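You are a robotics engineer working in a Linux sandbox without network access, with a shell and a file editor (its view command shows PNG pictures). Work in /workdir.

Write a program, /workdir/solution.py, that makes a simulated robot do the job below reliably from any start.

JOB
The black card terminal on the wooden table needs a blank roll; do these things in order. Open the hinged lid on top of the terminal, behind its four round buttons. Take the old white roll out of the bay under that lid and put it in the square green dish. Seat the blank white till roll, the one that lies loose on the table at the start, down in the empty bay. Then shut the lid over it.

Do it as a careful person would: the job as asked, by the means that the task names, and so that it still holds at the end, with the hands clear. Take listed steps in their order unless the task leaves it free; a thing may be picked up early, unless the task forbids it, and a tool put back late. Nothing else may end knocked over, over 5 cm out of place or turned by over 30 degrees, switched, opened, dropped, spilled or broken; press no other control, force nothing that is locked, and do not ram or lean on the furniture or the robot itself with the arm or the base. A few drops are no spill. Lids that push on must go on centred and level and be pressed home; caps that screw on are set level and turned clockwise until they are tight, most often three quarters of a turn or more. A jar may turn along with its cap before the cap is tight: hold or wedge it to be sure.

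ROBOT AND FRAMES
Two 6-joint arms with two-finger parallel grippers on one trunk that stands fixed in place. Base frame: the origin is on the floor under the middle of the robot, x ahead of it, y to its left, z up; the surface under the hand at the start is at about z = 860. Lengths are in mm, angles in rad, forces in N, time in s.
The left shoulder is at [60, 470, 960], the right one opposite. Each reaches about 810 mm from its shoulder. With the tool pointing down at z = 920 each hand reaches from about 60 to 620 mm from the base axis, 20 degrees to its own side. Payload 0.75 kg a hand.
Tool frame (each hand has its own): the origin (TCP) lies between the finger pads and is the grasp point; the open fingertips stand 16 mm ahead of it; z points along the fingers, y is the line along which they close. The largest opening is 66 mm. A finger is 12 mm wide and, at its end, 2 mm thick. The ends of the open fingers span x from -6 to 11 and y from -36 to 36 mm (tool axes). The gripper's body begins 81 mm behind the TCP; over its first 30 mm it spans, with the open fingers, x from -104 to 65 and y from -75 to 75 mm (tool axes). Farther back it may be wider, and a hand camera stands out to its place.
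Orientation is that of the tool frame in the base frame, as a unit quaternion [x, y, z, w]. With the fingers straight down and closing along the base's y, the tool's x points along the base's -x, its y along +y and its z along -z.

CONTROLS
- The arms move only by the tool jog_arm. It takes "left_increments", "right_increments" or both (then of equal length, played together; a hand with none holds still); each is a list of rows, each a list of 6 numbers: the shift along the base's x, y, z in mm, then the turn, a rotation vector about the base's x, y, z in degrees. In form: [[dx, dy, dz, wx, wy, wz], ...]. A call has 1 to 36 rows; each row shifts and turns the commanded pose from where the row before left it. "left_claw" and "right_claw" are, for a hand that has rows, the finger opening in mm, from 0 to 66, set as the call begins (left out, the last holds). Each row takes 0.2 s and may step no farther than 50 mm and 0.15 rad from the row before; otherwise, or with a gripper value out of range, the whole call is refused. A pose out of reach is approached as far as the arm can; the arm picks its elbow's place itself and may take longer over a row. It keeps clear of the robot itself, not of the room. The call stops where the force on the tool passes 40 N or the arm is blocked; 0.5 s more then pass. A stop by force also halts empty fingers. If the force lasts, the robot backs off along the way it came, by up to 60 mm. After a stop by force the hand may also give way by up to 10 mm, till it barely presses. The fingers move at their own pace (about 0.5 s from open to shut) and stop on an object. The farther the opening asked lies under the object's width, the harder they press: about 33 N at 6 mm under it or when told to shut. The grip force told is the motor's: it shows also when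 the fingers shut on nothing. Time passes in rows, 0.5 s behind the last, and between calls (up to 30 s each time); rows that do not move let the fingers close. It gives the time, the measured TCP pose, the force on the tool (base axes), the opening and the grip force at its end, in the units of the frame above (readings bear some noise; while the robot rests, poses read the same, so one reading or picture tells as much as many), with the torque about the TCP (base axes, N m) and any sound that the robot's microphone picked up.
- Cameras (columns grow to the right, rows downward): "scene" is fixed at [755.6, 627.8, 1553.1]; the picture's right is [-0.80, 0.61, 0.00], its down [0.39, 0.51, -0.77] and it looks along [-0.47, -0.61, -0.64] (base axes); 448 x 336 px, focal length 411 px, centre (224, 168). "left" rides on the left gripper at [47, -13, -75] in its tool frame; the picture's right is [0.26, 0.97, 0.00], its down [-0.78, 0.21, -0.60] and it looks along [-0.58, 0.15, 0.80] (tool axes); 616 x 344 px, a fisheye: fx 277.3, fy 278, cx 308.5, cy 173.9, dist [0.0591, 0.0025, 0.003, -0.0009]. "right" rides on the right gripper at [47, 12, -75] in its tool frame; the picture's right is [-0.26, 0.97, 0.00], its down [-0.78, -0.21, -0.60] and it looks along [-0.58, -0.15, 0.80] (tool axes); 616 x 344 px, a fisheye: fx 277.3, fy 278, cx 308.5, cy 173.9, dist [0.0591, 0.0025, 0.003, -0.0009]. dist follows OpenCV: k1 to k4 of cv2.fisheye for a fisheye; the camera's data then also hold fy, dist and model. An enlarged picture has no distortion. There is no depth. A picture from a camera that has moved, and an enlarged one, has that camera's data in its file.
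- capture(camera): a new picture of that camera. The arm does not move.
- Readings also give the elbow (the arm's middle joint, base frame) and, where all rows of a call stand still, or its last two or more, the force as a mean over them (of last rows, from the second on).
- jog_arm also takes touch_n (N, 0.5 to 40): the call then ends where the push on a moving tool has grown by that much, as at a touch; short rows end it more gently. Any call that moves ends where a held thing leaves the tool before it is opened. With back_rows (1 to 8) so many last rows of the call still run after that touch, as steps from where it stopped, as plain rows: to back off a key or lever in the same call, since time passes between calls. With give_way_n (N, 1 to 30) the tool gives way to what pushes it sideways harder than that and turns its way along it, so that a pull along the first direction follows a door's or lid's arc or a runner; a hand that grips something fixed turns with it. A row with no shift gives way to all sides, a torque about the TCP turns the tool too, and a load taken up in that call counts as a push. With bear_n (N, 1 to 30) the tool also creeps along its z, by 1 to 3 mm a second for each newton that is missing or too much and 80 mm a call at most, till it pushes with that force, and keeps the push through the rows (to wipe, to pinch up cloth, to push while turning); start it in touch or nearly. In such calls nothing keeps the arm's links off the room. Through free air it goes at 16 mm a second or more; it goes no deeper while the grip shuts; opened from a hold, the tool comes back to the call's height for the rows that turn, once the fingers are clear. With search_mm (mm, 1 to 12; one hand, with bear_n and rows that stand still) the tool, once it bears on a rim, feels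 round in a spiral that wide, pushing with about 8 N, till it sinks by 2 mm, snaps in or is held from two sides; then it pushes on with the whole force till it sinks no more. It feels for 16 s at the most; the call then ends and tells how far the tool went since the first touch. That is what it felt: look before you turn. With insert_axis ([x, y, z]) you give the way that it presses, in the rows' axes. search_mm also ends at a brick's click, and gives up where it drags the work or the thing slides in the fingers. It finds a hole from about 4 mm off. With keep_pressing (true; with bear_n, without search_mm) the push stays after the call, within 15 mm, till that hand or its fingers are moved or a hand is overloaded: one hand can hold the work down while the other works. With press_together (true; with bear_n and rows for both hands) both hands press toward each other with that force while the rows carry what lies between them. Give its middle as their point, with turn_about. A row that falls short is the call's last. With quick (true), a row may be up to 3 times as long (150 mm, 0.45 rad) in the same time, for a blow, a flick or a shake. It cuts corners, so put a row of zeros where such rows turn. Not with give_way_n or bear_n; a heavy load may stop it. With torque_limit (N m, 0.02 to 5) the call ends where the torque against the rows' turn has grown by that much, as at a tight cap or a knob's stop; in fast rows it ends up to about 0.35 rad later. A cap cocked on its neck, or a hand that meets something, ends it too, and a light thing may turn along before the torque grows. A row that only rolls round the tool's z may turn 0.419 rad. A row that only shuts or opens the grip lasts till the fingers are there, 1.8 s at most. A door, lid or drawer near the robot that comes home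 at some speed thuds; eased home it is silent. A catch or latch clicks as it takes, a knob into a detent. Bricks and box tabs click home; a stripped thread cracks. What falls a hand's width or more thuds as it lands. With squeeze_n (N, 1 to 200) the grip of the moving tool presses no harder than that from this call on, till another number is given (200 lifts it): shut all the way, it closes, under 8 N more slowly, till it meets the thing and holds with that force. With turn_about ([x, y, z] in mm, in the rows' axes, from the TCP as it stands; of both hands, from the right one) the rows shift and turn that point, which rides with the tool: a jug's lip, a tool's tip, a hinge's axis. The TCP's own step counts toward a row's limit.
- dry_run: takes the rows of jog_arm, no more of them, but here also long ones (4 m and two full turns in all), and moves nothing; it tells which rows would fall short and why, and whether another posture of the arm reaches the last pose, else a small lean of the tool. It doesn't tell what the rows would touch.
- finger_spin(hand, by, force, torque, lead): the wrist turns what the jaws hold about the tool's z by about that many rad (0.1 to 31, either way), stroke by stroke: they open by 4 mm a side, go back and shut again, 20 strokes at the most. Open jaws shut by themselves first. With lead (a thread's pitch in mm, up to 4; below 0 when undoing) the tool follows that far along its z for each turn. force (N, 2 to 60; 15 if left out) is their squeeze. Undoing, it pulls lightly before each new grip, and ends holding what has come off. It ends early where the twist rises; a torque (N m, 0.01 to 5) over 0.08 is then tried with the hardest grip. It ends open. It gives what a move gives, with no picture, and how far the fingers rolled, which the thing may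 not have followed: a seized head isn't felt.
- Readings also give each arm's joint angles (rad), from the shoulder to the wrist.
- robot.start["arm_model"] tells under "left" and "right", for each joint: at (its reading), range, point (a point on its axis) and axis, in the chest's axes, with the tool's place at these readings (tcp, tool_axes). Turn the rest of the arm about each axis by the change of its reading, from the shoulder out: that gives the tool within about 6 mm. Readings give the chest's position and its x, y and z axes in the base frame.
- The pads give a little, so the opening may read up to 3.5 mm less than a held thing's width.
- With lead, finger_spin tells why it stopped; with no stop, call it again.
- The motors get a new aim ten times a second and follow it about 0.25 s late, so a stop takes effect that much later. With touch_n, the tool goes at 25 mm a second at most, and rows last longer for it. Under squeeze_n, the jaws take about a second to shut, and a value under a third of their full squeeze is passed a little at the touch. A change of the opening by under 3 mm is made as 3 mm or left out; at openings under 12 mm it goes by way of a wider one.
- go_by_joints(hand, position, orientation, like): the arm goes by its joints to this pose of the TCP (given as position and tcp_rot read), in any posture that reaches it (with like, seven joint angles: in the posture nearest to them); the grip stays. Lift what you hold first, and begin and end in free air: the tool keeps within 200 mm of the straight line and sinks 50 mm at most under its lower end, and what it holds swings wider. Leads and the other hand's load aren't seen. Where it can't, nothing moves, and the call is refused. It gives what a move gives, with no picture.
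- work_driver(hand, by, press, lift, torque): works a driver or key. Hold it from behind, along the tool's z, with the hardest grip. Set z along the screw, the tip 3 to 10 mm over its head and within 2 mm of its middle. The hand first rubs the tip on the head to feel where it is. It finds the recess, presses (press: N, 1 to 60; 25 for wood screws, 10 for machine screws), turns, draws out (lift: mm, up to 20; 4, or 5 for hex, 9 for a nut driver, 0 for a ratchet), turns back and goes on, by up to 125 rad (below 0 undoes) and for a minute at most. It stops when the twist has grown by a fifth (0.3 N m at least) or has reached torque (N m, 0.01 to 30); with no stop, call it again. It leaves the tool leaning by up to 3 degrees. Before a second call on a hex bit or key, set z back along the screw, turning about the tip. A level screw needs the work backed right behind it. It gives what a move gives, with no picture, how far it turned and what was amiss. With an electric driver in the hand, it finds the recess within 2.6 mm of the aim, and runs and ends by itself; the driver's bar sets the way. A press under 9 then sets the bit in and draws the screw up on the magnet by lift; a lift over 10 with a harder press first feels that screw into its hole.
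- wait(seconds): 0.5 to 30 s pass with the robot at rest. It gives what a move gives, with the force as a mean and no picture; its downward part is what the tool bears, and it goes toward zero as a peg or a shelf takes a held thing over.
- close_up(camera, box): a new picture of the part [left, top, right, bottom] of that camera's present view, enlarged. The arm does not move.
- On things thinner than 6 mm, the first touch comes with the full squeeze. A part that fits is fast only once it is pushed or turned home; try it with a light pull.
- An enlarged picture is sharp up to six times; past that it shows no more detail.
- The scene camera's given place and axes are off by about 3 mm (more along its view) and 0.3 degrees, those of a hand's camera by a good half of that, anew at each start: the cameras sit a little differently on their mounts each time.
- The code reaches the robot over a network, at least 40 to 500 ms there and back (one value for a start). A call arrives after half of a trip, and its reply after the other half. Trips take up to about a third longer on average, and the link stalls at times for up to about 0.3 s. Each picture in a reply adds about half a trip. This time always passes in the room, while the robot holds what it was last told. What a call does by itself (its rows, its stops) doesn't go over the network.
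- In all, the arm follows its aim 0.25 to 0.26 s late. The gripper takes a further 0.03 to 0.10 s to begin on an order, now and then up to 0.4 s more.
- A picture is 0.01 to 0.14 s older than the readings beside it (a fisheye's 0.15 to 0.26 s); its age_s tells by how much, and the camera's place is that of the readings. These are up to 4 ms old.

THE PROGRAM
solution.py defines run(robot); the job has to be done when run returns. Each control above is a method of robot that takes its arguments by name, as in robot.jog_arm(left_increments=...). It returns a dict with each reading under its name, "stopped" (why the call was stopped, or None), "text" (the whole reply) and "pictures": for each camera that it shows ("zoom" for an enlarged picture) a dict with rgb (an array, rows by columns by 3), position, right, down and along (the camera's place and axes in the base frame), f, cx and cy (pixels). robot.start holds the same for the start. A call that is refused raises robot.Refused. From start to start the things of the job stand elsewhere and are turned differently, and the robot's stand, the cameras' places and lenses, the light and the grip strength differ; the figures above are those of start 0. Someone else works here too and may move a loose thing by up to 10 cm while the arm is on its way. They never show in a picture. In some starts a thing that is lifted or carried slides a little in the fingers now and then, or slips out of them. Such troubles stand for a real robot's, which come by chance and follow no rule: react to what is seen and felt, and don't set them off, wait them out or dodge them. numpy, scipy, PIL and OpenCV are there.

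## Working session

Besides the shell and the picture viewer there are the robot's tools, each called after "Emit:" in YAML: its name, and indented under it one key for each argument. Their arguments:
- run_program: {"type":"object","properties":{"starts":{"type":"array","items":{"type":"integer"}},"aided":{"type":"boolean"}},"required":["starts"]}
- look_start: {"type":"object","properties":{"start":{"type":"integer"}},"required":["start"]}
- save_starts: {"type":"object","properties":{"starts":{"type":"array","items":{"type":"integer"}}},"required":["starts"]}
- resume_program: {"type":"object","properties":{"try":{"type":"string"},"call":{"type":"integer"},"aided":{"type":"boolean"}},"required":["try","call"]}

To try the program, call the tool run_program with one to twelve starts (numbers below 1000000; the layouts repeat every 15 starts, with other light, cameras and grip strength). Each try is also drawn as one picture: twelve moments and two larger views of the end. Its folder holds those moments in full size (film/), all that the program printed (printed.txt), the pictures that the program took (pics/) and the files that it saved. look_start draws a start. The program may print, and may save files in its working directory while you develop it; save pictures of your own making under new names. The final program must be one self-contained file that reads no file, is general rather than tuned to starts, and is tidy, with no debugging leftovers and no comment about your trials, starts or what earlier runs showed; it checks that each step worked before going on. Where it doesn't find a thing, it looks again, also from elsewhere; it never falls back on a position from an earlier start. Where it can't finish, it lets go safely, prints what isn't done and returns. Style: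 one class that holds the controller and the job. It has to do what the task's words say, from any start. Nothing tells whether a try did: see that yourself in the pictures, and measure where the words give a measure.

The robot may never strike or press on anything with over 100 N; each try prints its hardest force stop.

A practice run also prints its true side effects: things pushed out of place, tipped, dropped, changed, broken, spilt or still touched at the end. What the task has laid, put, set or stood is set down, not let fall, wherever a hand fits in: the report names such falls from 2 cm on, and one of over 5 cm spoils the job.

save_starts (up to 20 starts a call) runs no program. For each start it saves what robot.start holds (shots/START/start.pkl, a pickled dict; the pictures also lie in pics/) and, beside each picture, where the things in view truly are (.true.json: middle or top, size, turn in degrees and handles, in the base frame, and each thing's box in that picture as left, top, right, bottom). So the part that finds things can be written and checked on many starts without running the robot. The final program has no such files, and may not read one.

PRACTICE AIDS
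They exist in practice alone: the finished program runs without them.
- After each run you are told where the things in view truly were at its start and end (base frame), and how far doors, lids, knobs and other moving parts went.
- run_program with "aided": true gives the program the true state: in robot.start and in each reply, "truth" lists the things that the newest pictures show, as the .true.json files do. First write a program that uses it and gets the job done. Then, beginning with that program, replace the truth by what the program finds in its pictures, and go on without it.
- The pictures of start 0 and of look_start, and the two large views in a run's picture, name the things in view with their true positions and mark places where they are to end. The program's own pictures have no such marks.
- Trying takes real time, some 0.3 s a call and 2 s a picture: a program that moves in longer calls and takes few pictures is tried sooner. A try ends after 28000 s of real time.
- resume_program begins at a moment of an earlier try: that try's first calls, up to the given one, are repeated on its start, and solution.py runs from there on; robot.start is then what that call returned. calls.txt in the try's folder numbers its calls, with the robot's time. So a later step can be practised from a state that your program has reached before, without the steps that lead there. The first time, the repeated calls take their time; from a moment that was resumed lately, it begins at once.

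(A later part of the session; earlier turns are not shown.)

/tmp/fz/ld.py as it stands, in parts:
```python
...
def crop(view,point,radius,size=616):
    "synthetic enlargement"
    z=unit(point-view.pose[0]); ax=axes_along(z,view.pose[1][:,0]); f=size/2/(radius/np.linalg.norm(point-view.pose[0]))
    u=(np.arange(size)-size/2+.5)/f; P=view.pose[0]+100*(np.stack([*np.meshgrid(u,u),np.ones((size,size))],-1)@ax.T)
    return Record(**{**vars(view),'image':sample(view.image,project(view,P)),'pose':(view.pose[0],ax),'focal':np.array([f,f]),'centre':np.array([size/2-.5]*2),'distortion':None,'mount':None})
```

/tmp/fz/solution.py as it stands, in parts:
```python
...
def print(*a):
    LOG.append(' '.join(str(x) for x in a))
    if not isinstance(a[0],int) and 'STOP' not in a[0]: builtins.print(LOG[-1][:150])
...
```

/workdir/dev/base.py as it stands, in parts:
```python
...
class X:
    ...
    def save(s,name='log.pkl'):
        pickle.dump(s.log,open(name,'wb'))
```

Emit:
run_program:
  starts: [86421,97132,108248,219369,330475,441581,552687,663793,774899]

```text
start 86421: the program ran to its end; ended at 235 s after 131 calls; force stops 0; side effects: none; picture: runs/039_start86421/film.png
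truly, at the start (base frame, mm): card terminal lid middle [494.0, 126.0, 962.0], turned to -0.0 degrees (shut 0.0, open 100.0); foam dish middle [444.0, 318.0, 877.0], turned 105.0 degrees; till roll middle [356.0, -114.0, 880.0], turned 63.0 degrees; card terminal cancel button middle [345.0, 150.0, 921.0], slid to -0.0 (shut 0.0, open 6.0); card terminal enter button middle [345.0, 100.0, 921.0], slid to -0.0 (shut 0.0, open 6.0); card terminal hundred button middle [405.0, 150.0, 921.0], slid to -0.0 (shut 0.0, open 6.0); card terminal fifty button middle [405.0, 100.0, 921.0], slid to -0.0 (shut 0.0, open 6.0); microfibre cloth middle [439.0, -429.0, 863.0], its own corners [[613.0, -589.0, 863.0], [598.0, -267.0, 863.0], [276.0, -275.0, 861.0], [290.0, -598.0, 863.0]], 100% lying open; card terminal middle [425.0, 70.0, 915.0], turned -90.0 degrees; marigold head middle [399.0, 500.0, 874.0], turned 90.0 degrees
truly, at the end (base frame, mm): card terminal lid middle [494.0, 130.0, 962.0], turned to -0.0 degrees (shut 0.0, open 100.0); till roll middle [451.0, 315.0, 884.0], turned -17.0 degrees; foam dish middle [445.0, 317.0, 877.0], turned 105.0 degrees; till roll middle [498.0, 129.0, 918.0], turned 124.0 degrees; card terminal cancel button middle [345.0, 152.0, 921.0], slid to -0.0 (shut 0.0, open 6.0); card terminal enter button middle [345.0, 102.0, 921.0], slid to -0.0 (shut 0.0, open 6.0); card terminal hundred button middle [405.0, 152.0, 921.0], slid to -0.0 (shut 0.0, open 6.0); card terminal fifty button middle [405.0, 102.0, 921.0], slid to -0.0 (shut 0.0, open 6.0); card terminal middle [425.0, 72.0, 915.0], turned -89.0 degrees; microfibre cloth middle [439.0, -429.0, 863.0], its own corners [[613.0, -589.0, 863.0], [598.0, -267.0, 863.0],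 [276.0, -275.0, 861.0], [290.0, -598.0, 863.0]], 100% lying open; card terminal plug middle [530.0, -170.0, 881.0], turned 90.0 degrees; marigold head middle [399.0, 500.0, 874.0], turned 90.0 degrees
truly, parts that move: card terminal lid turns from 0 (shut) to 100 (open) degrees: -0 at the start, -0 to 100 on the way, -0 at the end; card terminal cancel button slides from 0 (shut) to 6 (open) mm: -0 at the start, -0 to -0 on the way, -0 at the end; card terminal enter button slides from 0 (shut) to 6 (open) mm: -0 at the start, -0 to -0 on the way, -0 at the end; card terminal hundred button slides from 0 (shut) to 6 (open) mm: -0 at the start, -0 to -0 on the way, -0 at the end; card terminal fifty button slides from 0 (shut) to 6 (open) mm: -0 at the start, -0 to -0 on the way, -0 at the end; garland table tissue drawer slides from 0 (shut) to 330 (open) mm: 0 at the start, 0 to 0 on the way, 0 at the end; garland table hook drawer slides from 0 (shut) to 330 (open) mm: 0 at the start, 0 to 0 on the way, 0 at the end
Done: the old roll is in the dish, the blank one is in the bay, and the lid is shut.

start 97132: the program ran to its end; ended at 366 s after 174 calls; force stops 0; side effects: none; picture: runs/039_start97132/film.png
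truly, at the start (base frame, mm): card terminal lid middle [494.0, 26.0, 962.0], turned to -0.0 degrees (shut 0.0, open 100.0); foam dish middle [432.0, 245.0, 877.0], turned -151.0 degrees; till roll middle [437.0, -249.0, 880.0], turned -176.0 degrees; card terminal enter button middle [345.0, 0.0, 921.0], slid to -0.0 (shut 0.0, open 6.0); card terminal cancel button middle [345.0, 50.0, 921.0], slid to -0.0 (shut 0.0, open 6.0); card terminal fifty button middle [405.0, 0.0, 921.0], slid to -0.0 (shut 0.0, open 6.0); card terminal hundred button middle [405.0, 50.0, 921.0], slid to -0.0 (shut 0.0, open 6.0); card terminal middle [425.0, -30.0, 915.0], turned -90.0 degrees; card terminal cord middle [546.0, -210.0, 898.0]; card terminal plug middle [530.0, -270.0, 881.0], turned 90.0 degrees; marigold head middle [399.0, 400.0, 874.0], turned 90.0 degrees
truly, at the end (base frame, mm): card terminal lid middle [492.0, 31.0, 962.0], turned to -0.0 degrees (shut 0.0, open 100.0); till roll middle [435.0, 244.0, 884.0], turned -21.0 degrees; foam dish middle [434.0, 244.0, 877.0], turned -151.0 degrees; till roll middle [494.0, 29.0, 918.0], turned -110.0 degrees; card terminal cancel button middle [342.0, 52.0, 921.0], slid to -0.0 (shut 0.0, open 6.0); card terminal enter button middle [343.0, 2.0, 921.0], slid to -0.0 (shut 0.0, open 6.0); card terminal hundred button middle [402.0, 53.0, 921.0], slid to -0.0 (shut 0.0, open 6.0); card terminal fifty button middle [403.0, 3.0, 921.0], slid to -0.0 (shut 0.0, open 6.0); card terminal middle [423.0, -27.0, 915.0], turned -89.0 degrees; card terminal plug middle [530.0, -270.0, 881.0], turned 91.0 degrees; card terminal cord middle [546.0, -208.0, 898.0]
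truly, parts that move: card terminal lid turns from 0 (shut) to 100 (open) degrees: -0 at the start, -0 to 99.7 on the way, -0 at the end; card terminal enter button slides from 0 (shut) to 6 (open) mm: -0 at the start, -0 to -0 on the way, -0 at the end; card terminal cancel button slides from 0 (shut) to 6 (open) mm: -0 at the start, -0 to -0 on the way, -0 at the end; card terminal fifty button slides from 0 (shut) to 6 (open) mm: -0 at the start, -0 to -0 on the way, -0 at the end; card terminal hundred button slides from 0 (shut) to 6 (open) mm: -0 at the start, -0 to -0 on the way, -0 at the end; garland table tissue drawer slides from 0 (shut) to 330 (open) mm: 0 at the start, 0 to 0 on the way, 0 at the end; garland table hook drawer slides from 0 (shut) to 330 (open) mm: 0 at the start, 0 to 0 on the way, 0 at the end
Trouble with the roll: the roll isn't where it was
Done: the old roll is in the dish, the blank one is in the bay, and the lid is shut.

start 108248: the program ran to its end; ended at 276 s after 158 calls; force stops 0; side effects: none; picture: runs/039_start108248/film.png
truly, at the start (base frame, mm): card terminal lid middle [544.0, 76.0, 962.0], turned to -0.0 degrees (shut 0.0, open 100.0); foam dish middle [469.0, 283.0, 877.0], turned -35.0 degrees; till roll middle [430.0, -204.0, 880.0], turned 115.0 degrees; card terminal cancel button middle [395.0, 100.0, 921.0], slid to -0.0 (shut 0.0, open 6.0); card terminal enter button middle [395.0, 50.0, 921.0], slid to -0.0 (shut 0.0, open 6.0); card terminal hundred button middle [455.0, 100.0, 921.0], slid to -0.0 (shut 0.0, open 6.0); card terminal fifty button middle [455.0, 50.0, 921.0], slid to -0.0 (shut 0.0, open 6.0); card terminal middle [475.0, 20.0, 915.0], turned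 -90.0 degrees; card terminal cord middle [596.0, -160.0, 898.0]; card terminal plug middle [580.0, -220.0, 881.0], turned 90.0 degrees
truly, at the end (base frame, mm): card terminal lid middle [548.0, 77.0, 962.0], turned to -0.0 degrees (shut 0.0, open 100.0); till roll middle [471.0, 287.0, 884.0], turned -16.0 degrees; foam dish middle [469.0, 282.0, 877.0], turned -35.0 degrees; till roll middle [551.0, 76.0, 918.0], turned 179.0 degrees; card terminal roll bay top [551.0, 75.0, 898.0], turned -91.0 degrees; card terminal cancel button middle [399.0, 103.0, 921.0], slid to -0.0 (shut 0.0, open 6.0); card terminal enter button middle [398.0, 53.0, 921.0], slid to -0.0 (shut 0.0, open 6.0); card terminal hundred button middle [459.0, 102.0, 921.0], slid to -0.0 (shut 0.0, open 6.0); card terminal fifty button middle [458.0, 52.0, 921.0], slid to -0.0 (shut 0.0, open 6.0); marigold head middle [449.0, 450.0, 874.0], turned 90.0 degrees
truly, parts that move: card terminal lid turns from 0 (shut) to 100 (open) degrees: -0 at the start, -0 to 99.5 on the way, -0 at the end; card terminal cancel button slides from 0 (shut) to 6 (open) mm: -0 at the start, -0 to -0 on the way, -0 at the end; card terminal enter button slides from 0 (shut) to 6 (open) mm: -0 at the start, -0 to -0 on the way, -0 at the end; card terminal hundred button slides from 0 (shut) to 6 (open) mm: -0 at the start, -0 to -0 on the way, -0 at the end; card terminal fifty button slides from 0 (shut) to 6 (open) mm: -0 at the start, -0 to -0 on the way, -0 at the end; garland table tissue drawer slides from 0 (shut) to 330 (open) mm: 0 at the start, 0 to 0 on the way, 0 at the end; garland table hook drawer slides from 0 (shut) to 330 (open) mm: 0 at the start, 0 to 0 on the way, 0 at the end
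Done: the old roll is in the dish, the blank one is in the bay, and the lid is shut.

start 219369: the program ran to its end; ended at 269 s after 126 calls; force stops 0; side effects: none; picture: runs/039_start219369/film.png
truly, at the start (base frame, mm): card terminal lid middle [494.0, -24.0, 962.0], turned to -0.0 degrees (shut 0.0, open 100.0); foam dish middle [458.0, 217.0, 877.0], turned 145.0 degrees; till roll middle [417.0, -278.0, 880.0], turned 12.0 degrees; card terminal cancel button middle [345.0, 0.0, 921.0], slid to -0.0 (shut 0.0, open 6.0); card terminal enter button middle [345.0, -50.0, 921.0], slid to -0.0 (shut 0.0, open 6.0); card terminal fifty button middle [405.0, -50.0, 921.0], slid to -0.0 (shut 0.0, open 6.0); card terminal hundred button middle [405.0, 0.0, 921.0], slid to -0.0 (shut 0.0, open 6.0); card terminal middle [425.0, -80.0, 915.0], turned -90.0 degrees; card terminal cord middle [546.0, -260.0, 898.0]; card terminal plug middle [530.0, -320.0, 881.0], turned 90.0 degrees; marigold head middle [399.0, 350.0, 874.0], turned 90.0 degrees
truly, at the end (base frame, mm): card terminal lid middle [493.0, -21.0, 962.0], turned to -0.0 degrees (shut 0.0, open 100.0); till roll middle [463.0, 218.0, 884.0], turned 8.0 degrees; foam dish middle [459.0, 216.0, 877.0], turned 145.0 degrees; till roll middle [496.0, -26.0, 918.0], turned -22.0 degrees; card terminal roll bay top [496.0, -23.0, 898.0], turned -90.0 degrees; card terminal enter button middle [344.0, -49.0, 921.0], slid to -0.0 (shut 0.0, open 6.0); card terminal cancel button middle [344.0, 1.0, 921.0], slid to -0.0 (shut 0.0, open 6.0); card terminal fifty button middle [404.0, -49.0, 921.0], slid to -0.0 (shut 0.0, open 6.0); marigold head middle [399.0, 350.0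, 874.0], turned 90.0 degrees; card terminal middle [425.0, -79.0, 915.0], turned -90.0 degrees; card terminal hundred button middle [404.0, 1.0, 921.0], slid to -0.0 (shut 0.0, open 6.0); card terminal plug middle [530.0, -320.0, 881.0], turned 90.0 degrees; card terminal cord middle [546.0, -259.0, 898.0]
truly, parts that move: card terminal lid turns from 0 (shut) to 100 (open) degrees: -0 at the start, -0 to 99.1 on the way, -0 at the end; card terminal cancel button slides from 0 (shut) to 6 (open) mm: -0 at the start, -0 to -0 on the way, -0 at the end; card terminal enter button slides from 0 (shut) to 6 (open) mm: -0 at the start, -0 to -0 on the way, -0 at the end; card terminal fifty button slides from 0 (shut) to 6 (open) mm: -0 at the start, -0 to -0 on the way, -0 at the end; card terminal hundred button slides from 0 (shut) to 6 (open) mm: -0 at the start, -0 to -0 on the way, -0 at the end; garland table tissue drawer slides from 0 (shut) to 330 (open) mm: 0 at the start, 0 to 0 on the way, 0 at the end; garland table hook drawer slides from 0 (shut) to 330 (open) mm: 0 at the start, 0 to 0 on the way, 0 at the end
Done: the old roll is in the dish, the blank one is in the bay, and the lid is shut.

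start 330475: the program ran to its end; ended at 275 s after 157 calls; force stops 0; side effects: none; picture: runs/039_start330475/film.png
truly, at the start (base frame, mm): card terminal lid middle [544.0, 26.0, 962.0], turned to -0.0 degrees (shut 0.0, open 100.0); foam dish middle [517.0, 253.0, 877.0], turned 153.0 degrees; till roll middle [424.0, -320.0, 880.0], turned 69.0 degrees; card terminal cancel button middle [395.0, 50.0, 921.0], slid to -0.0 (shut 0.0, open 6.0); card terminal enter button middle [395.0, 0.0, 921.0], slid to -0.0 (shut 0.0, open 6.0); card terminal hundred button middle [455.0, 50.0, 921.0], slid to -0.0 (shut 0.0, open 6.0); card terminal fifty button middle [455.0, 0.0, 921.0], slid to -0.0 (shut 0.0, open 6.0); card terminal middle [475.0, -30.0, 915.0], turned -90.0 degrees; card terminal cord middle [596.0, -210.0, 898.0]; card terminal plug middle [580.0, -270.0, 881.0], turned 90.0 degrees; marigold head middle [449.0, 400.0, 874.0], turned 90.0 degrees
truly, at the end (base frame, mm): card terminal lid middle [542.0, 29.0, 962.0], turned to -0.0 degrees (shut 0.0, open 100.0); till roll middle [521.0, 252.0, 884.0], turned 18.0 degrees; foam dish middle [519.0, 252.0, 877.0], turned 153.0 degrees; till roll middle [546.0, 26.0, 918.0], turned 106.0 degrees; card terminal cancel button middle [393.0, 51.0, 921.0], slid to -0.0 (shut 0.0, open 6.0); card terminal enter button middle [393.0, 1.0, 921.0], slid to -0.0 (shut 0.0, open 6.0); card terminal hundred button middle [453.0, 51.0, 921.0], slid to -0.0 (shut 0.0, open 6.0); marigold head middle [449.0, 400.0, 874.0], turned 90.0 degrees; card terminal fifty button middle [453.0, 1.0, 921.0], slid to -0.0 (shut 0.0, open 6.0)
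truly, parts that move: card terminal lid turns from 0 (shut) to 100 (open) degrees: -0 at the start, -0 to 98.9 on the way, -0 at the end; card terminal cancel button slides from 0 (shut) to 6 (open) mm: -0 at the start, -0 to -0 on the way, -0 at the end; card terminal enter button slides from 0 (shut) to 6 (open) mm: -0 at the start, -0 to -0 on the way, -0 at the end; card terminal hundred button slides from 0 (shut) to 6 (open) mm: -0 at the start, -0 to -0 on the way, -0 at the end; card terminal fifty button slides from 0 (shut) to 6 (open) mm: -0 at the start, -0 to -0 on the way, -0 at the end; garland table tissue drawer slides from 0 (shut) to 330 (open) mm: 0 at the start, 0 to 0 on the way, 0 at the end; garland table hook drawer slides from 0 (shut) to 330 (open) mm: 0 at the start, 0 to 0 on the way, 0 at the end
Done: the old roll is in the dish, the blank one is in the bay, and the lid is shut.

start 441581: the program ran to its end; ended at 314 s after 183 calls; force stops 0; side effects: none; picture: runs/039_start441581/film.png
truly, at the start (base frame, mm): card terminal lid middle [494.0, 76.0, 962.0], turned to -0.0 degrees (shut 0.0, open 100.0); foam dish middle [408.0, 293.0, 877.0], turned 48.0 degrees; till roll middle [388.0, -203.0, 880.0], turned 82.0 degrees; card terminal cancel button middle [345.0, 100.0, 921.0], slid to -0.0 (shut 0.0, open 6.0); card terminal enter button middle [345.0, 50.0, 921.0], slid to -0.0 (shut 0.0, open 6.0); card terminal hundred button middle [405.0, 100.0, 921.0], slid to -0.0 (shut 0.0, open 6.0); card terminal fifty button middle [405.0, 50.0, 921.0], slid to -0.0 (shut 0.0, open 6.0); microfibre cloth middle [439.0, -479.0, 863.0], its own corners [[613.0, -639.0, 863.0], [598.0, -317.0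, 863.0], [276.0, -325.0, 861.0], [290.0, -648.0, 863.0]], 100% lying open; card terminal middle [425.0, 20.0, 915.0], turned -90.0 degrees; card terminal plug middle [530.0, -220.0, 881.0], turned 90.0 degrees; marigold head middle [399.0, 450.0, 874.0], turned 90.0 degrees
truly, at the end (base frame, mm): card terminal lid middle [486.0, 86.0, 962.0], turned to -0.0 degrees (shut 0.0, open 100.0); till roll middle [407.0, 283.0, 884.0], turned 4.0 degrees; foam dish middle [409.0, 292.0, 877.0], turned 48.0 degrees; till roll middle [488.0, 82.0, 918.0], turned 121.0 degrees; card terminal cancel button middle [336.0, 103.0, 921.0], slid to -0.0 (shut 0.0, open 6.0); card terminal enter button middle [338.0, 53.0, 921.0], slid to -0.0 (shut 0.0, open 6.0); card terminal hundred button middle [396.0, 105.0, 921.0], slid to -0.0 (shut 0.0, open 6.0); card terminal fifty button middle [398.0, 55.0, 921.0], slid to -0.0 (shut 0.0, open 6.0); marigold head middle [399.0, 450.0, 874.0], turned 90.0 degrees; card terminal middle [420.0, 26.0, 915.0], turned -87.0 degrees; card terminal plug middle [530.0, -220.0, 881.0], turned 91.0 degrees; marigold head middle [380.0, 540.0, 874.0], turned 140.0 degrees
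truly, parts that move: card terminal lid turns from 0 (shut) to 100 (open) degrees: -0 at the start, -0 to 99.9 on the way, -0 at the end; card terminal cancel button slides from 0 (shut) to 6 (open) mm: -0 at the start, -0 to -0 on the way, -0 at the end; card terminal enter button slides from 0 (shut) to 6 (open) mm: -0 at the start, -0 to -0 on the way, -0 at the end; card terminal hundred button slides from 0 (shut) to 6 (open) mm: -0 at the start, -0 to -0 on the way, -0 at the end; card terminal fifty button slides from 0 (shut) to 6 (open) mm: -0 at the start, -0 to -0 on the way, -0 at the end; garland table tissue drawer slides from 0 (shut) to 330 (open) mm: 0 at the start, 0 to 0 on the way, 0 at the end; garland table hook drawer slides from 0 (shut) to 330 (open) mm: 0 at the start, 0 to 0 on the way, 0 at the end
Trouble with the roll: stopped in row 8 (left hand): the held thing left the tool; the commanded pose is now the measured one
Done: the old roll is in the dish, the blank one is in the bay, and the lid is shut.

start 552687: the program ran to its end; ended at 284 s after 159 calls; force stops 0; side effects: none; picture: runs/039_start552687/film.png
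truly, at the start (base frame, mm): card terminal lid middle [494.0, 126.0, 962.0], turned to -0.0 degrees (shut 0.0, open 100.0); foam dish middle [467.0, 359.0, 877.0], turned 39.0 degrees; till roll middle [406.0, -156.0, 880.0], turned -79.0 degrees; card terminal cancel button middle [345.0, 150.0, 921.0], slid to -0.0 (shut 0.0, open 6.0); card terminal enter button middle [345.0, 100.0, 921.0], slid to -0.0 (shut 0.0, open 6.0); card terminal hundred button middle [405.0, 150.0, 921.0], slid to -0.0 (shut 0.0, open 6.0); card terminal fifty button middle [405.0, 100.0, 921.0], slid to -0.0 (shut 0.0, open 6.0); card terminal middle [425.0, 70.0, 915.0], turned -90.0 degrees; microfibre cloth middle [439.0, -429.0, 863.0], its own corners [[613.0, -589.0, 863.0], [598.0, -267.0, 863.0], [276.0, -275.0, 861.0], [290.0, -598.0, 863.0]], 100% lying open; marigold head middle [399.0, 500.0, 874.0], turned 90.0 degrees
truly, at the end (base frame, mm): card terminal lid middle [490.0, 133.0, 962.0], turned to -0.0 degrees (shut 0.0, open 100.0); till roll middle [463.0, 345.0, 884.0], turned 22.0 degrees; foam dish middle [468.0, 359.0, 877.0], turned 39.0 degrees; till roll middle [491.0, 127.0, 918.0], turned -48.0 degrees; card terminal cancel button middle [341.0, 153.0, 921.0], slid to -0.0 (shut 0.0, open 6.0); card terminal enter button middle [342.0, 103.0, 921.0], slid to -0.0 (shut 0.0, open 6.0); card terminal hundred button middle [401.0, 154.0, 921.0], slid to -0.0 (shut 0.0, open 6.0); card terminal fifty button middle [402.0, 104.0, 921.0], slid to -0.0 (shut 0.0, open 6.0); card terminal middle [423.0, 75.0, 915.0], turned -88.0 degrees; microfibre cloth middle [439.0, -429.0, 863.0], its own corners [[613.0, -589.0, 863.0], [598.0, -267.0, 863.0], [276.0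, -275.0, 861.0], [290.0, -598.0, 863.0]], 100% lying open; marigold head middle [399.0, 500.0, 874.0], turned 90.0 degrees; card terminal plug middle [530.0, -170.0, 881.0], turned 90.0 degrees
truly, parts that move: card terminal lid turns from 0 (shut) to 100 (open) degrees: -0 at the start, -0 to 100 on the way, -0 at the end; card terminal cancel button slides from 0 (shut) to 6 (open) mm: -0 at the start, -0 to -0 on the way, -0 at the end; card terminal enter button slides from 0 (shut) to 6 (open) mm: -0 at the start, -0 to -0 on the way, -0 at the end; card terminal hundred button slides from 0 (shut) to 6 (open) mm: -0 at the start, -0 to -0 on the way, -0 at the end; card terminal fifty button slides from 0 (shut) to 6 (open) mm: -0 at the start, -0 to -0 on the way, -0 at the end; garland table tissue drawer slides from 0 (shut) to 330 (open) mm: 0 at the start, 0 to 0 on the way, 0 at the end; garland table hook drawer slides from 0 (shut) to 330 (open) mm: 0 at the start, 0 to 0 on the way, 0 at the end
Done: the old roll is in the dish, the blank one is in the bay, and the lid is shut.

start 663793: the program ran to its end; ended at 303 s after 181 calls; force stops 0; side effects: none; picture: runs/039_start663793/film.png
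truly, at the start (base frame, mm): card terminal lid middle [494.0, 76.0, 962.0], turned to -0.0 degrees (shut 0.0, open 100.0); foam dish middle [396.0, 290.0, 877.0], turned -19.0 degrees; till roll middle [350.0, -257.0, 880.0], turned -128.0 degrees; card terminal cancel button middle [345.0, 100.0, 921.0], slid to -0.0 (shut 0.0, open 6.0); card terminal enter button middle [345.0, 50.0, 921.0], slid to -0.0 (shut 0.0, open 6.0); card terminal hundred button middle [405.0, 100.0, 921.0], slid to -0.0 (shut 0.0, open 6.0); card terminal fifty button middle [405.0, 50.0, 921.0], slid to -0.0 (shut 0.0, open 6.0); microfibre cloth middle [439.0, -479.0, 863.0], its own corners [[613.0, -639.0, 863.0], [598.0, -317.0, 863.0], [276.0, -325.0, 861.0], [290.0, -648.0, 863.0]], 100% lying open; card terminal middle [425.0, 20.0, 915.0], turned -90.0 degrees; card terminal plug middle [530.0, -220.0, 881.0], turned 90.0 degrees
truly, at the end (base frame, mm): card terminal lid middle [491.0, 83.0, 962.0], turned to -0.0 degrees (shut 0.0, open 100.0); till roll middle [396.0, 289.0, 884.0], turned -26.0 degrees; foam dish middle [399.0, 290.0, 877.0], turned -19.0 degrees; till roll middle [493.0, 80.0, 918.0], turned -60.0 degrees; card terminal cancel button middle [341.0, 103.0, 921.0], slid to -0.0 (shut 0.0, open 6.0); card terminal enter button middle [342.0, 53.0, 921.0], slid to -0.0 (shut 0.0, open 6.0); card terminal hundred button middle [401.0, 104.0, 921.0], slid to -0.0 (shut 0.0, open 6.0); card terminal fifty button middle [402.0, 54.0, 921.0], slid to -0.0 (shut 0.0, open 6.0); marigold head middle [399.0, 450.0, 874.0], turned 90.0 degrees; card terminal middle [423.0, 25.0, 915.0], turned -88.0 degrees; card terminal plug middle [530.0, -220.0, 881.0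], turned 90.0 degrees; microfibre cloth middle [439.0, -479.0, 863.0], its own corners [[613.0, -639.0, 863.0], [598.0, -317.0, 863.0], [276.0, -325.0, 861.0], [290.0, -648.0, 863.0]], 100% lying open; card terminal cord middle [546.0, -157.0, 898.0]; marigold head middle [380.0, 540.0, 874.0], turned 140.0 degrees
truly, parts that move: card terminal lid turns from 0 (shut) to 100 (open) degrees: -0 at the start, -0 to 100 on the way, -0 at the end; card terminal cancel button slides from 0 (shut) to 6 (open) mm: -0 at the start, -0 to -0 on the way, -0 at the end; card terminal enter button slides from 0 (shut) to 6 (open) mm: -0 at the start, -0 to -0 on the way, -0 at the end; card terminal hundred button slides from 0 (shut) to 6 (open) mm: -0 at the start, -0 to -0 on the way, -0 at the end; card terminal fifty button slides from 0 (shut) to 6 (open) mm: -0 at the start, -0 to -0 on the way, -0 at the end; garland table tissue drawer slides from 0 (shut) to 330 (open) mm: 0 at the start, 0 to 0 on the way, 0 at the end; garland table hook drawer slides from 0 (shut) to 330 (open) mm: 0 at the start, 0 to 0 on the way, 0 at the end; garland table seed drawer slides from 0 (shut) to 330 (open) mm: 0 at the start, 0 to 0 on the way, 0 at the end
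Trouble with the roll: the roll isn't where it was
Done: the old roll is in the dish, the blank one is in the bay, and the lid is shut.

start 774899: the program ran to its end; ended at 374 s after 199 calls; force stops 0; side effects: none; picture: runs/039_start774899/film.png
truly, at the start (base frame, mm): card terminal lid middle [494.0, 76.0, 962.0], turned to -0.0 degrees (shut 0.0, open 100.0); foam dish middle [439.0, 261.0, 877.0], turned 84.0 degrees; till roll middle [344.0, -220.0, 880.0], turned -148.0 degrees; card terminal cancel button middle [345.0, 100.0, 921.0], slid to -0.0 (shut 0.0, open 6.0); card terminal enter button middle [345.0, 50.0, 921.0], slid to -0.0 (shut 0.0, open 6.0); card terminal hundred button middle [405.0, 100.0, 921.0], slid to -0.0 (shut 0.0, open 6.0); card terminal fifty button middle [405.0, 50.0, 921.0], slid to -0.0 (shut 0.0, open 6.0); microfibre cloth middle [439.0, -479.0, 863.0], its own corners [[613.0, -639.0, 863.0], [598.0, -317.0, 863.0], [276.0, -325.0, 861.0], [290.0, -648.0, 863.0]], 100% lying open; card terminal middle [425.0, 20.0, 915.0], turned -90.0 degrees; card terminal plug middle [530.0, -220.0, 881.0], turned 90.0 degrees; marigold head middle [399.0, 450.0, 874.0], turned 90.0 degrees
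truly, at the end (base frame, mm): card terminal lid middle [491.0, 80.0, 962.0], turned to -0.0 degrees (shut 0.0, open 100.0); till roll middle [439.0, 264.0, 884.0], turned -24.0 degrees; foam dish middle [440.0, 260.0, 877.0], turned 84.0 degrees; till roll middle [494.0, 76.0, 918.0], turned -117.0 degrees; card terminal cancel button middle [341.0, 101.0, 921.0], slid to -0.0 (shut 0.0, open 6.0); card terminal enter button middle [342.0, 51.0, 921.0], slid to -0.0 (shut 0.0, open 6.0); card terminal hundred button middle [401.0, 102.0, 921.0], slid to -0.0 (shut 0.0, open 6.0); card terminal fifty button middle [402.0, 52.0, 921.0], slid to -0.0 (shut 0.0, open 6.0); marigold head middle [399.0, 450.0, 874.0], turned 90.0 degrees; card terminal middle [423.0, 22.0, 915.0], turned -89.0 degrees; card terminal plug middle [530.0, -220.0, 881.0], turned 91.0 degrees; marigold head middle [380.0, 540.0, 874.0], turned 140.0 degrees; card terminal cord middle [545.0, -158.0, 898.0]; microfibre cloth middle [439.0, -479.0, 863.0], its own corners [[613.0, -639.0, 863.0], [598.0, -317.0, 863.0], [276.0, -325.0, 861.0], [290.0, -648.0, 863.0]], 100% lying open
truly, parts that move: card terminal lid turns from 0 (shut) to 100 (open) degrees: -0 at the start, -0 to 100 on the way, -0 at the end; card terminal cancel button slides from 0 (shut) to 6 (open) mm: -0 at the start, -0 to -0 on the way, -0 at the end; card terminal enter button slides from 0 (shut) to 6 (open) mm: -0 at the start, -0 to -0 on the way, -0 at the end; card terminal hundred button slides from 0 (shut) to 6 (open) mm: -0 at the start, -0 to -0 on the way, -0 at the end; card terminal fifty button slides from 0 (shut) to 6 (open) mm: -0 at the start, -0 to -0 on the way, -0 at the end; garland table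 tissue drawer slides from 0 (shut) to 330 (open) mm: 0 at the start, 0 to 0 on the way, 0 at the end; garland table hook drawer slides from 0 (shut) to 330 (open) mm: 0 at the start, 0 to 0 on the way, 0 at the end; garland table seed drawer slides from 0 (shut) to 330 (open) mm: 0 at the start, 0 to 0 on the way, 0 at the end
Trouble with the roll: the roll has been moved
Trouble with the roll: stopped in row 5 (left hand): the held thing left the tool; the commanded pose is now the measured one
Done: the old roll is in the dish, the blank one is in the bay, and the lid is shut.
```

View /workdir/runs/039_start774899/film.png

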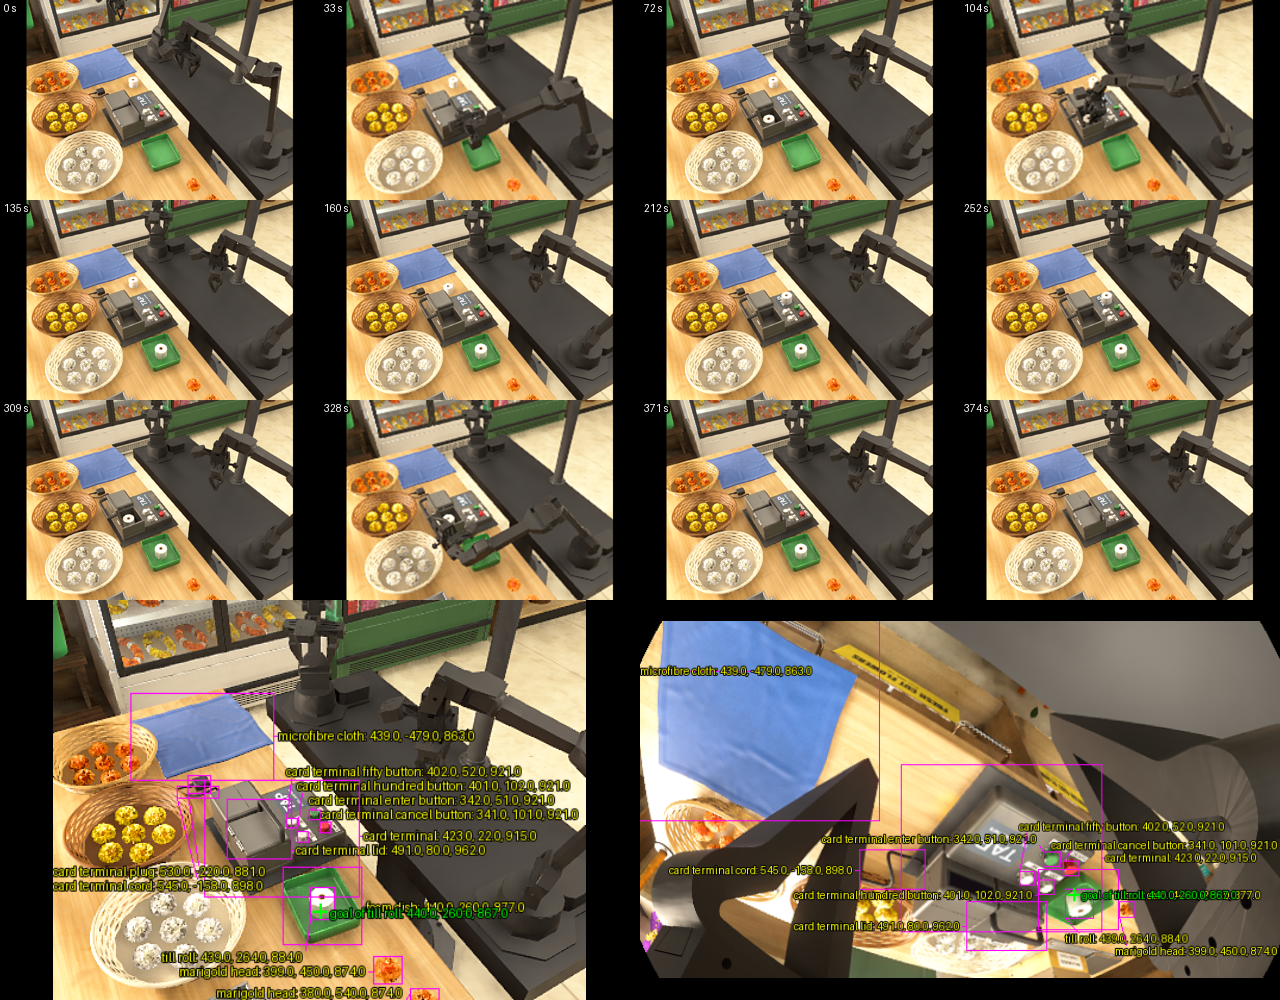

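View /workdir/runs/039_start441581/film.png

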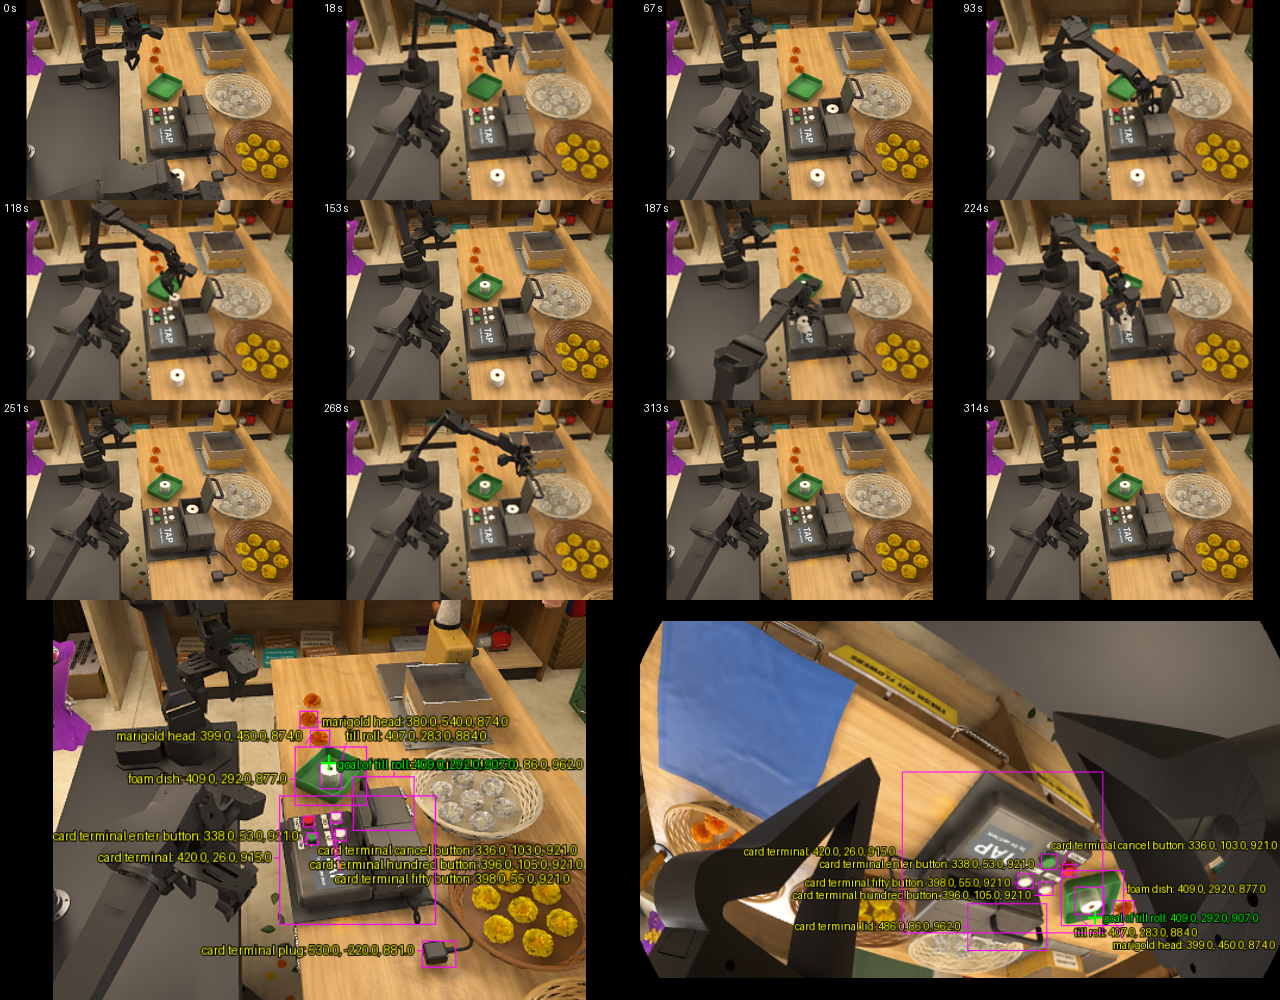

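```bash
cd /workdir; cmp solution.py dev/final_v3.py && cmp solution.py runs/039_start774899/solution.py && echo same; for d in runs/038_* runs/039_*; do echo "$d: $(grep -c Trouble $d/printed.txt) troubles; $(tail -1 $d/printed.txt | cut -c1-5)"; done; python3 - <<'E'
import ast,re
src=open('solution.py').read(); t=ast.parse(src)
names=[n.name for n in ast.walk(t) if isinstance(n,(ast.FunctionDef,ast.ClassDef))]
for n in t.body:
    if isinstance(n,ast.Assign):
        names+= [x.id for tg in n.targets for x in ast.walk(tg) if isinstance(x,ast.Name)]
    if isinstance(n,(ast.Import,ast.ImportFrom)): names+=[a.asname or a.name for a in n.names]
print('unused:',[n for n in set(names) if len(re.findall(r'\b'+n+r'\b',src))<2])
print('classes:',[n.name for n in t.body if isinstance(n,ast.ClassDef)])
E
grep -n -i -E "truth|trial|debug|\.json|\.pkl" solution.py
```

```text
same
runs/038_start20400: 1 troubles; Done:
runs/038_start31471: 1 troubles; Done:
runs/038_start42317: 0 troubles; Done:
runs/038_start53913: 0 troubles; Done:
runs/038_start64714: 0 troubles; Done:
runs/038_start75455: 1 troubles; Done:
runs/039_start108248: 0 troubles; Done:
runs/039_start219369: 0 troubles; Done:
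runs/039_start330475: 0 troubles; Done:
runs/039_start441581: 1 troubles; Done:
runs/039_start552687: 0 troubles; Done:
runs/039_start663793: 1 troubles; Done:
runs/039_start774899: 2 troubles; Done:
runs/039_start86421: 0 troubles; Done:
runs/039_start97132: 1 troubles; Done:
unused: ['__init__']
classes: ['RollChange']
```

```bash
cd /workdir; ls runs/039_start441581/film; python3 - <<'E'
from PIL import Image
import glob
f=sorted(glob.glob('runs/039_start441581/film/*'))
ims=[Image.open(p).convert('RGB') for p in f[3:6]]
w,h=ims[0].size; print(w,h)
out=Image.new('RGB',(1290,430))
for i,im in enumerate(ims):
    out.paste(im.crop((int(w*.35),int(h*.25),int(w*.35)+int(h*.5),int(h*.75))).resize((430,430),Image.LANCZOS),(430*i,0))
out.save('/tmp/slip441581.png')
E
sed -n 45,75p runs/039_start441581/calls.txt | tr '\n' ';'
```

```text
00_0s.png
01_18s.png
02_67s.png
03_93s.png
04_118s.png
05_153s.png
06_187s.png
07_224s.png
08_251s.png
09_268s.png
10_313s.png
11_314s.png
640 400
45 88.3 s jog_arm;46 89.7 s jog_arm;47 91.1 s jog_arm;48 92.9 s jog_arm;49 96.2 s jog_arm;50 99.1 s jog_arm;51 103.3 s jog_arm;52 103.4 s capture;53 103.7 s close_up;54 103.8 s capture;55 104.5 s capture;56 104.7 s close_up;57 110.6 s jog_arm;58 110.7 s capture;59 115.0 s jog_arm;60 115.1 s capture;61 115.3 s close_up;62 117.6 s jog_arm;63 117.7 s capture;64 117.9 s close_up;65 119.6 s jog_arm;66 119.7 s capture;67 119.9 s close_up;68 121.3 s jog_arm;69 122.8 s jog_arm;70 124.8 s jog_arm;71 126.6 s jog_arm;72 129.0 s jog_arm;73 133.1 s jog_arm;74 133.2 s capture;75 133.4 s capture;
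```

View /tmp/slip441581.png

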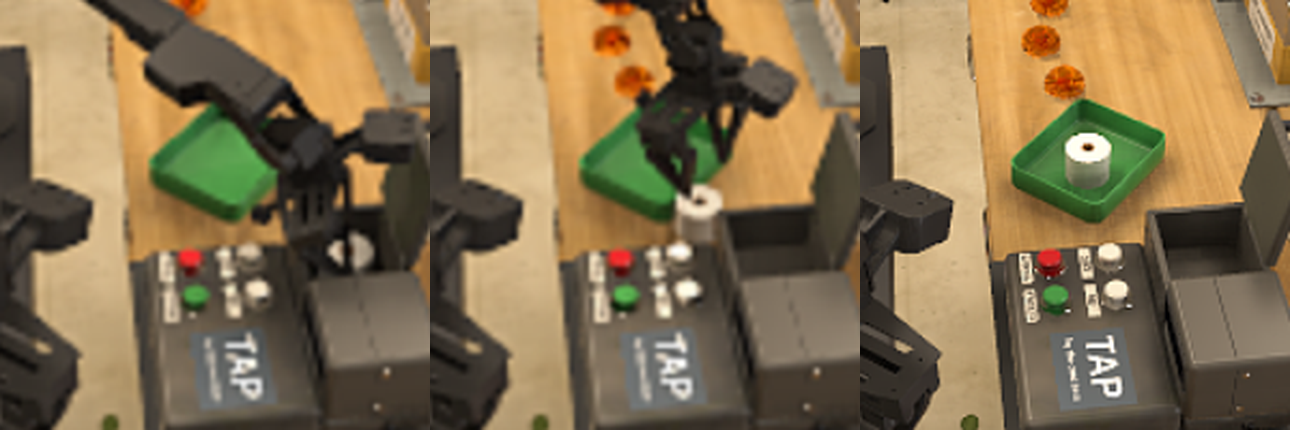

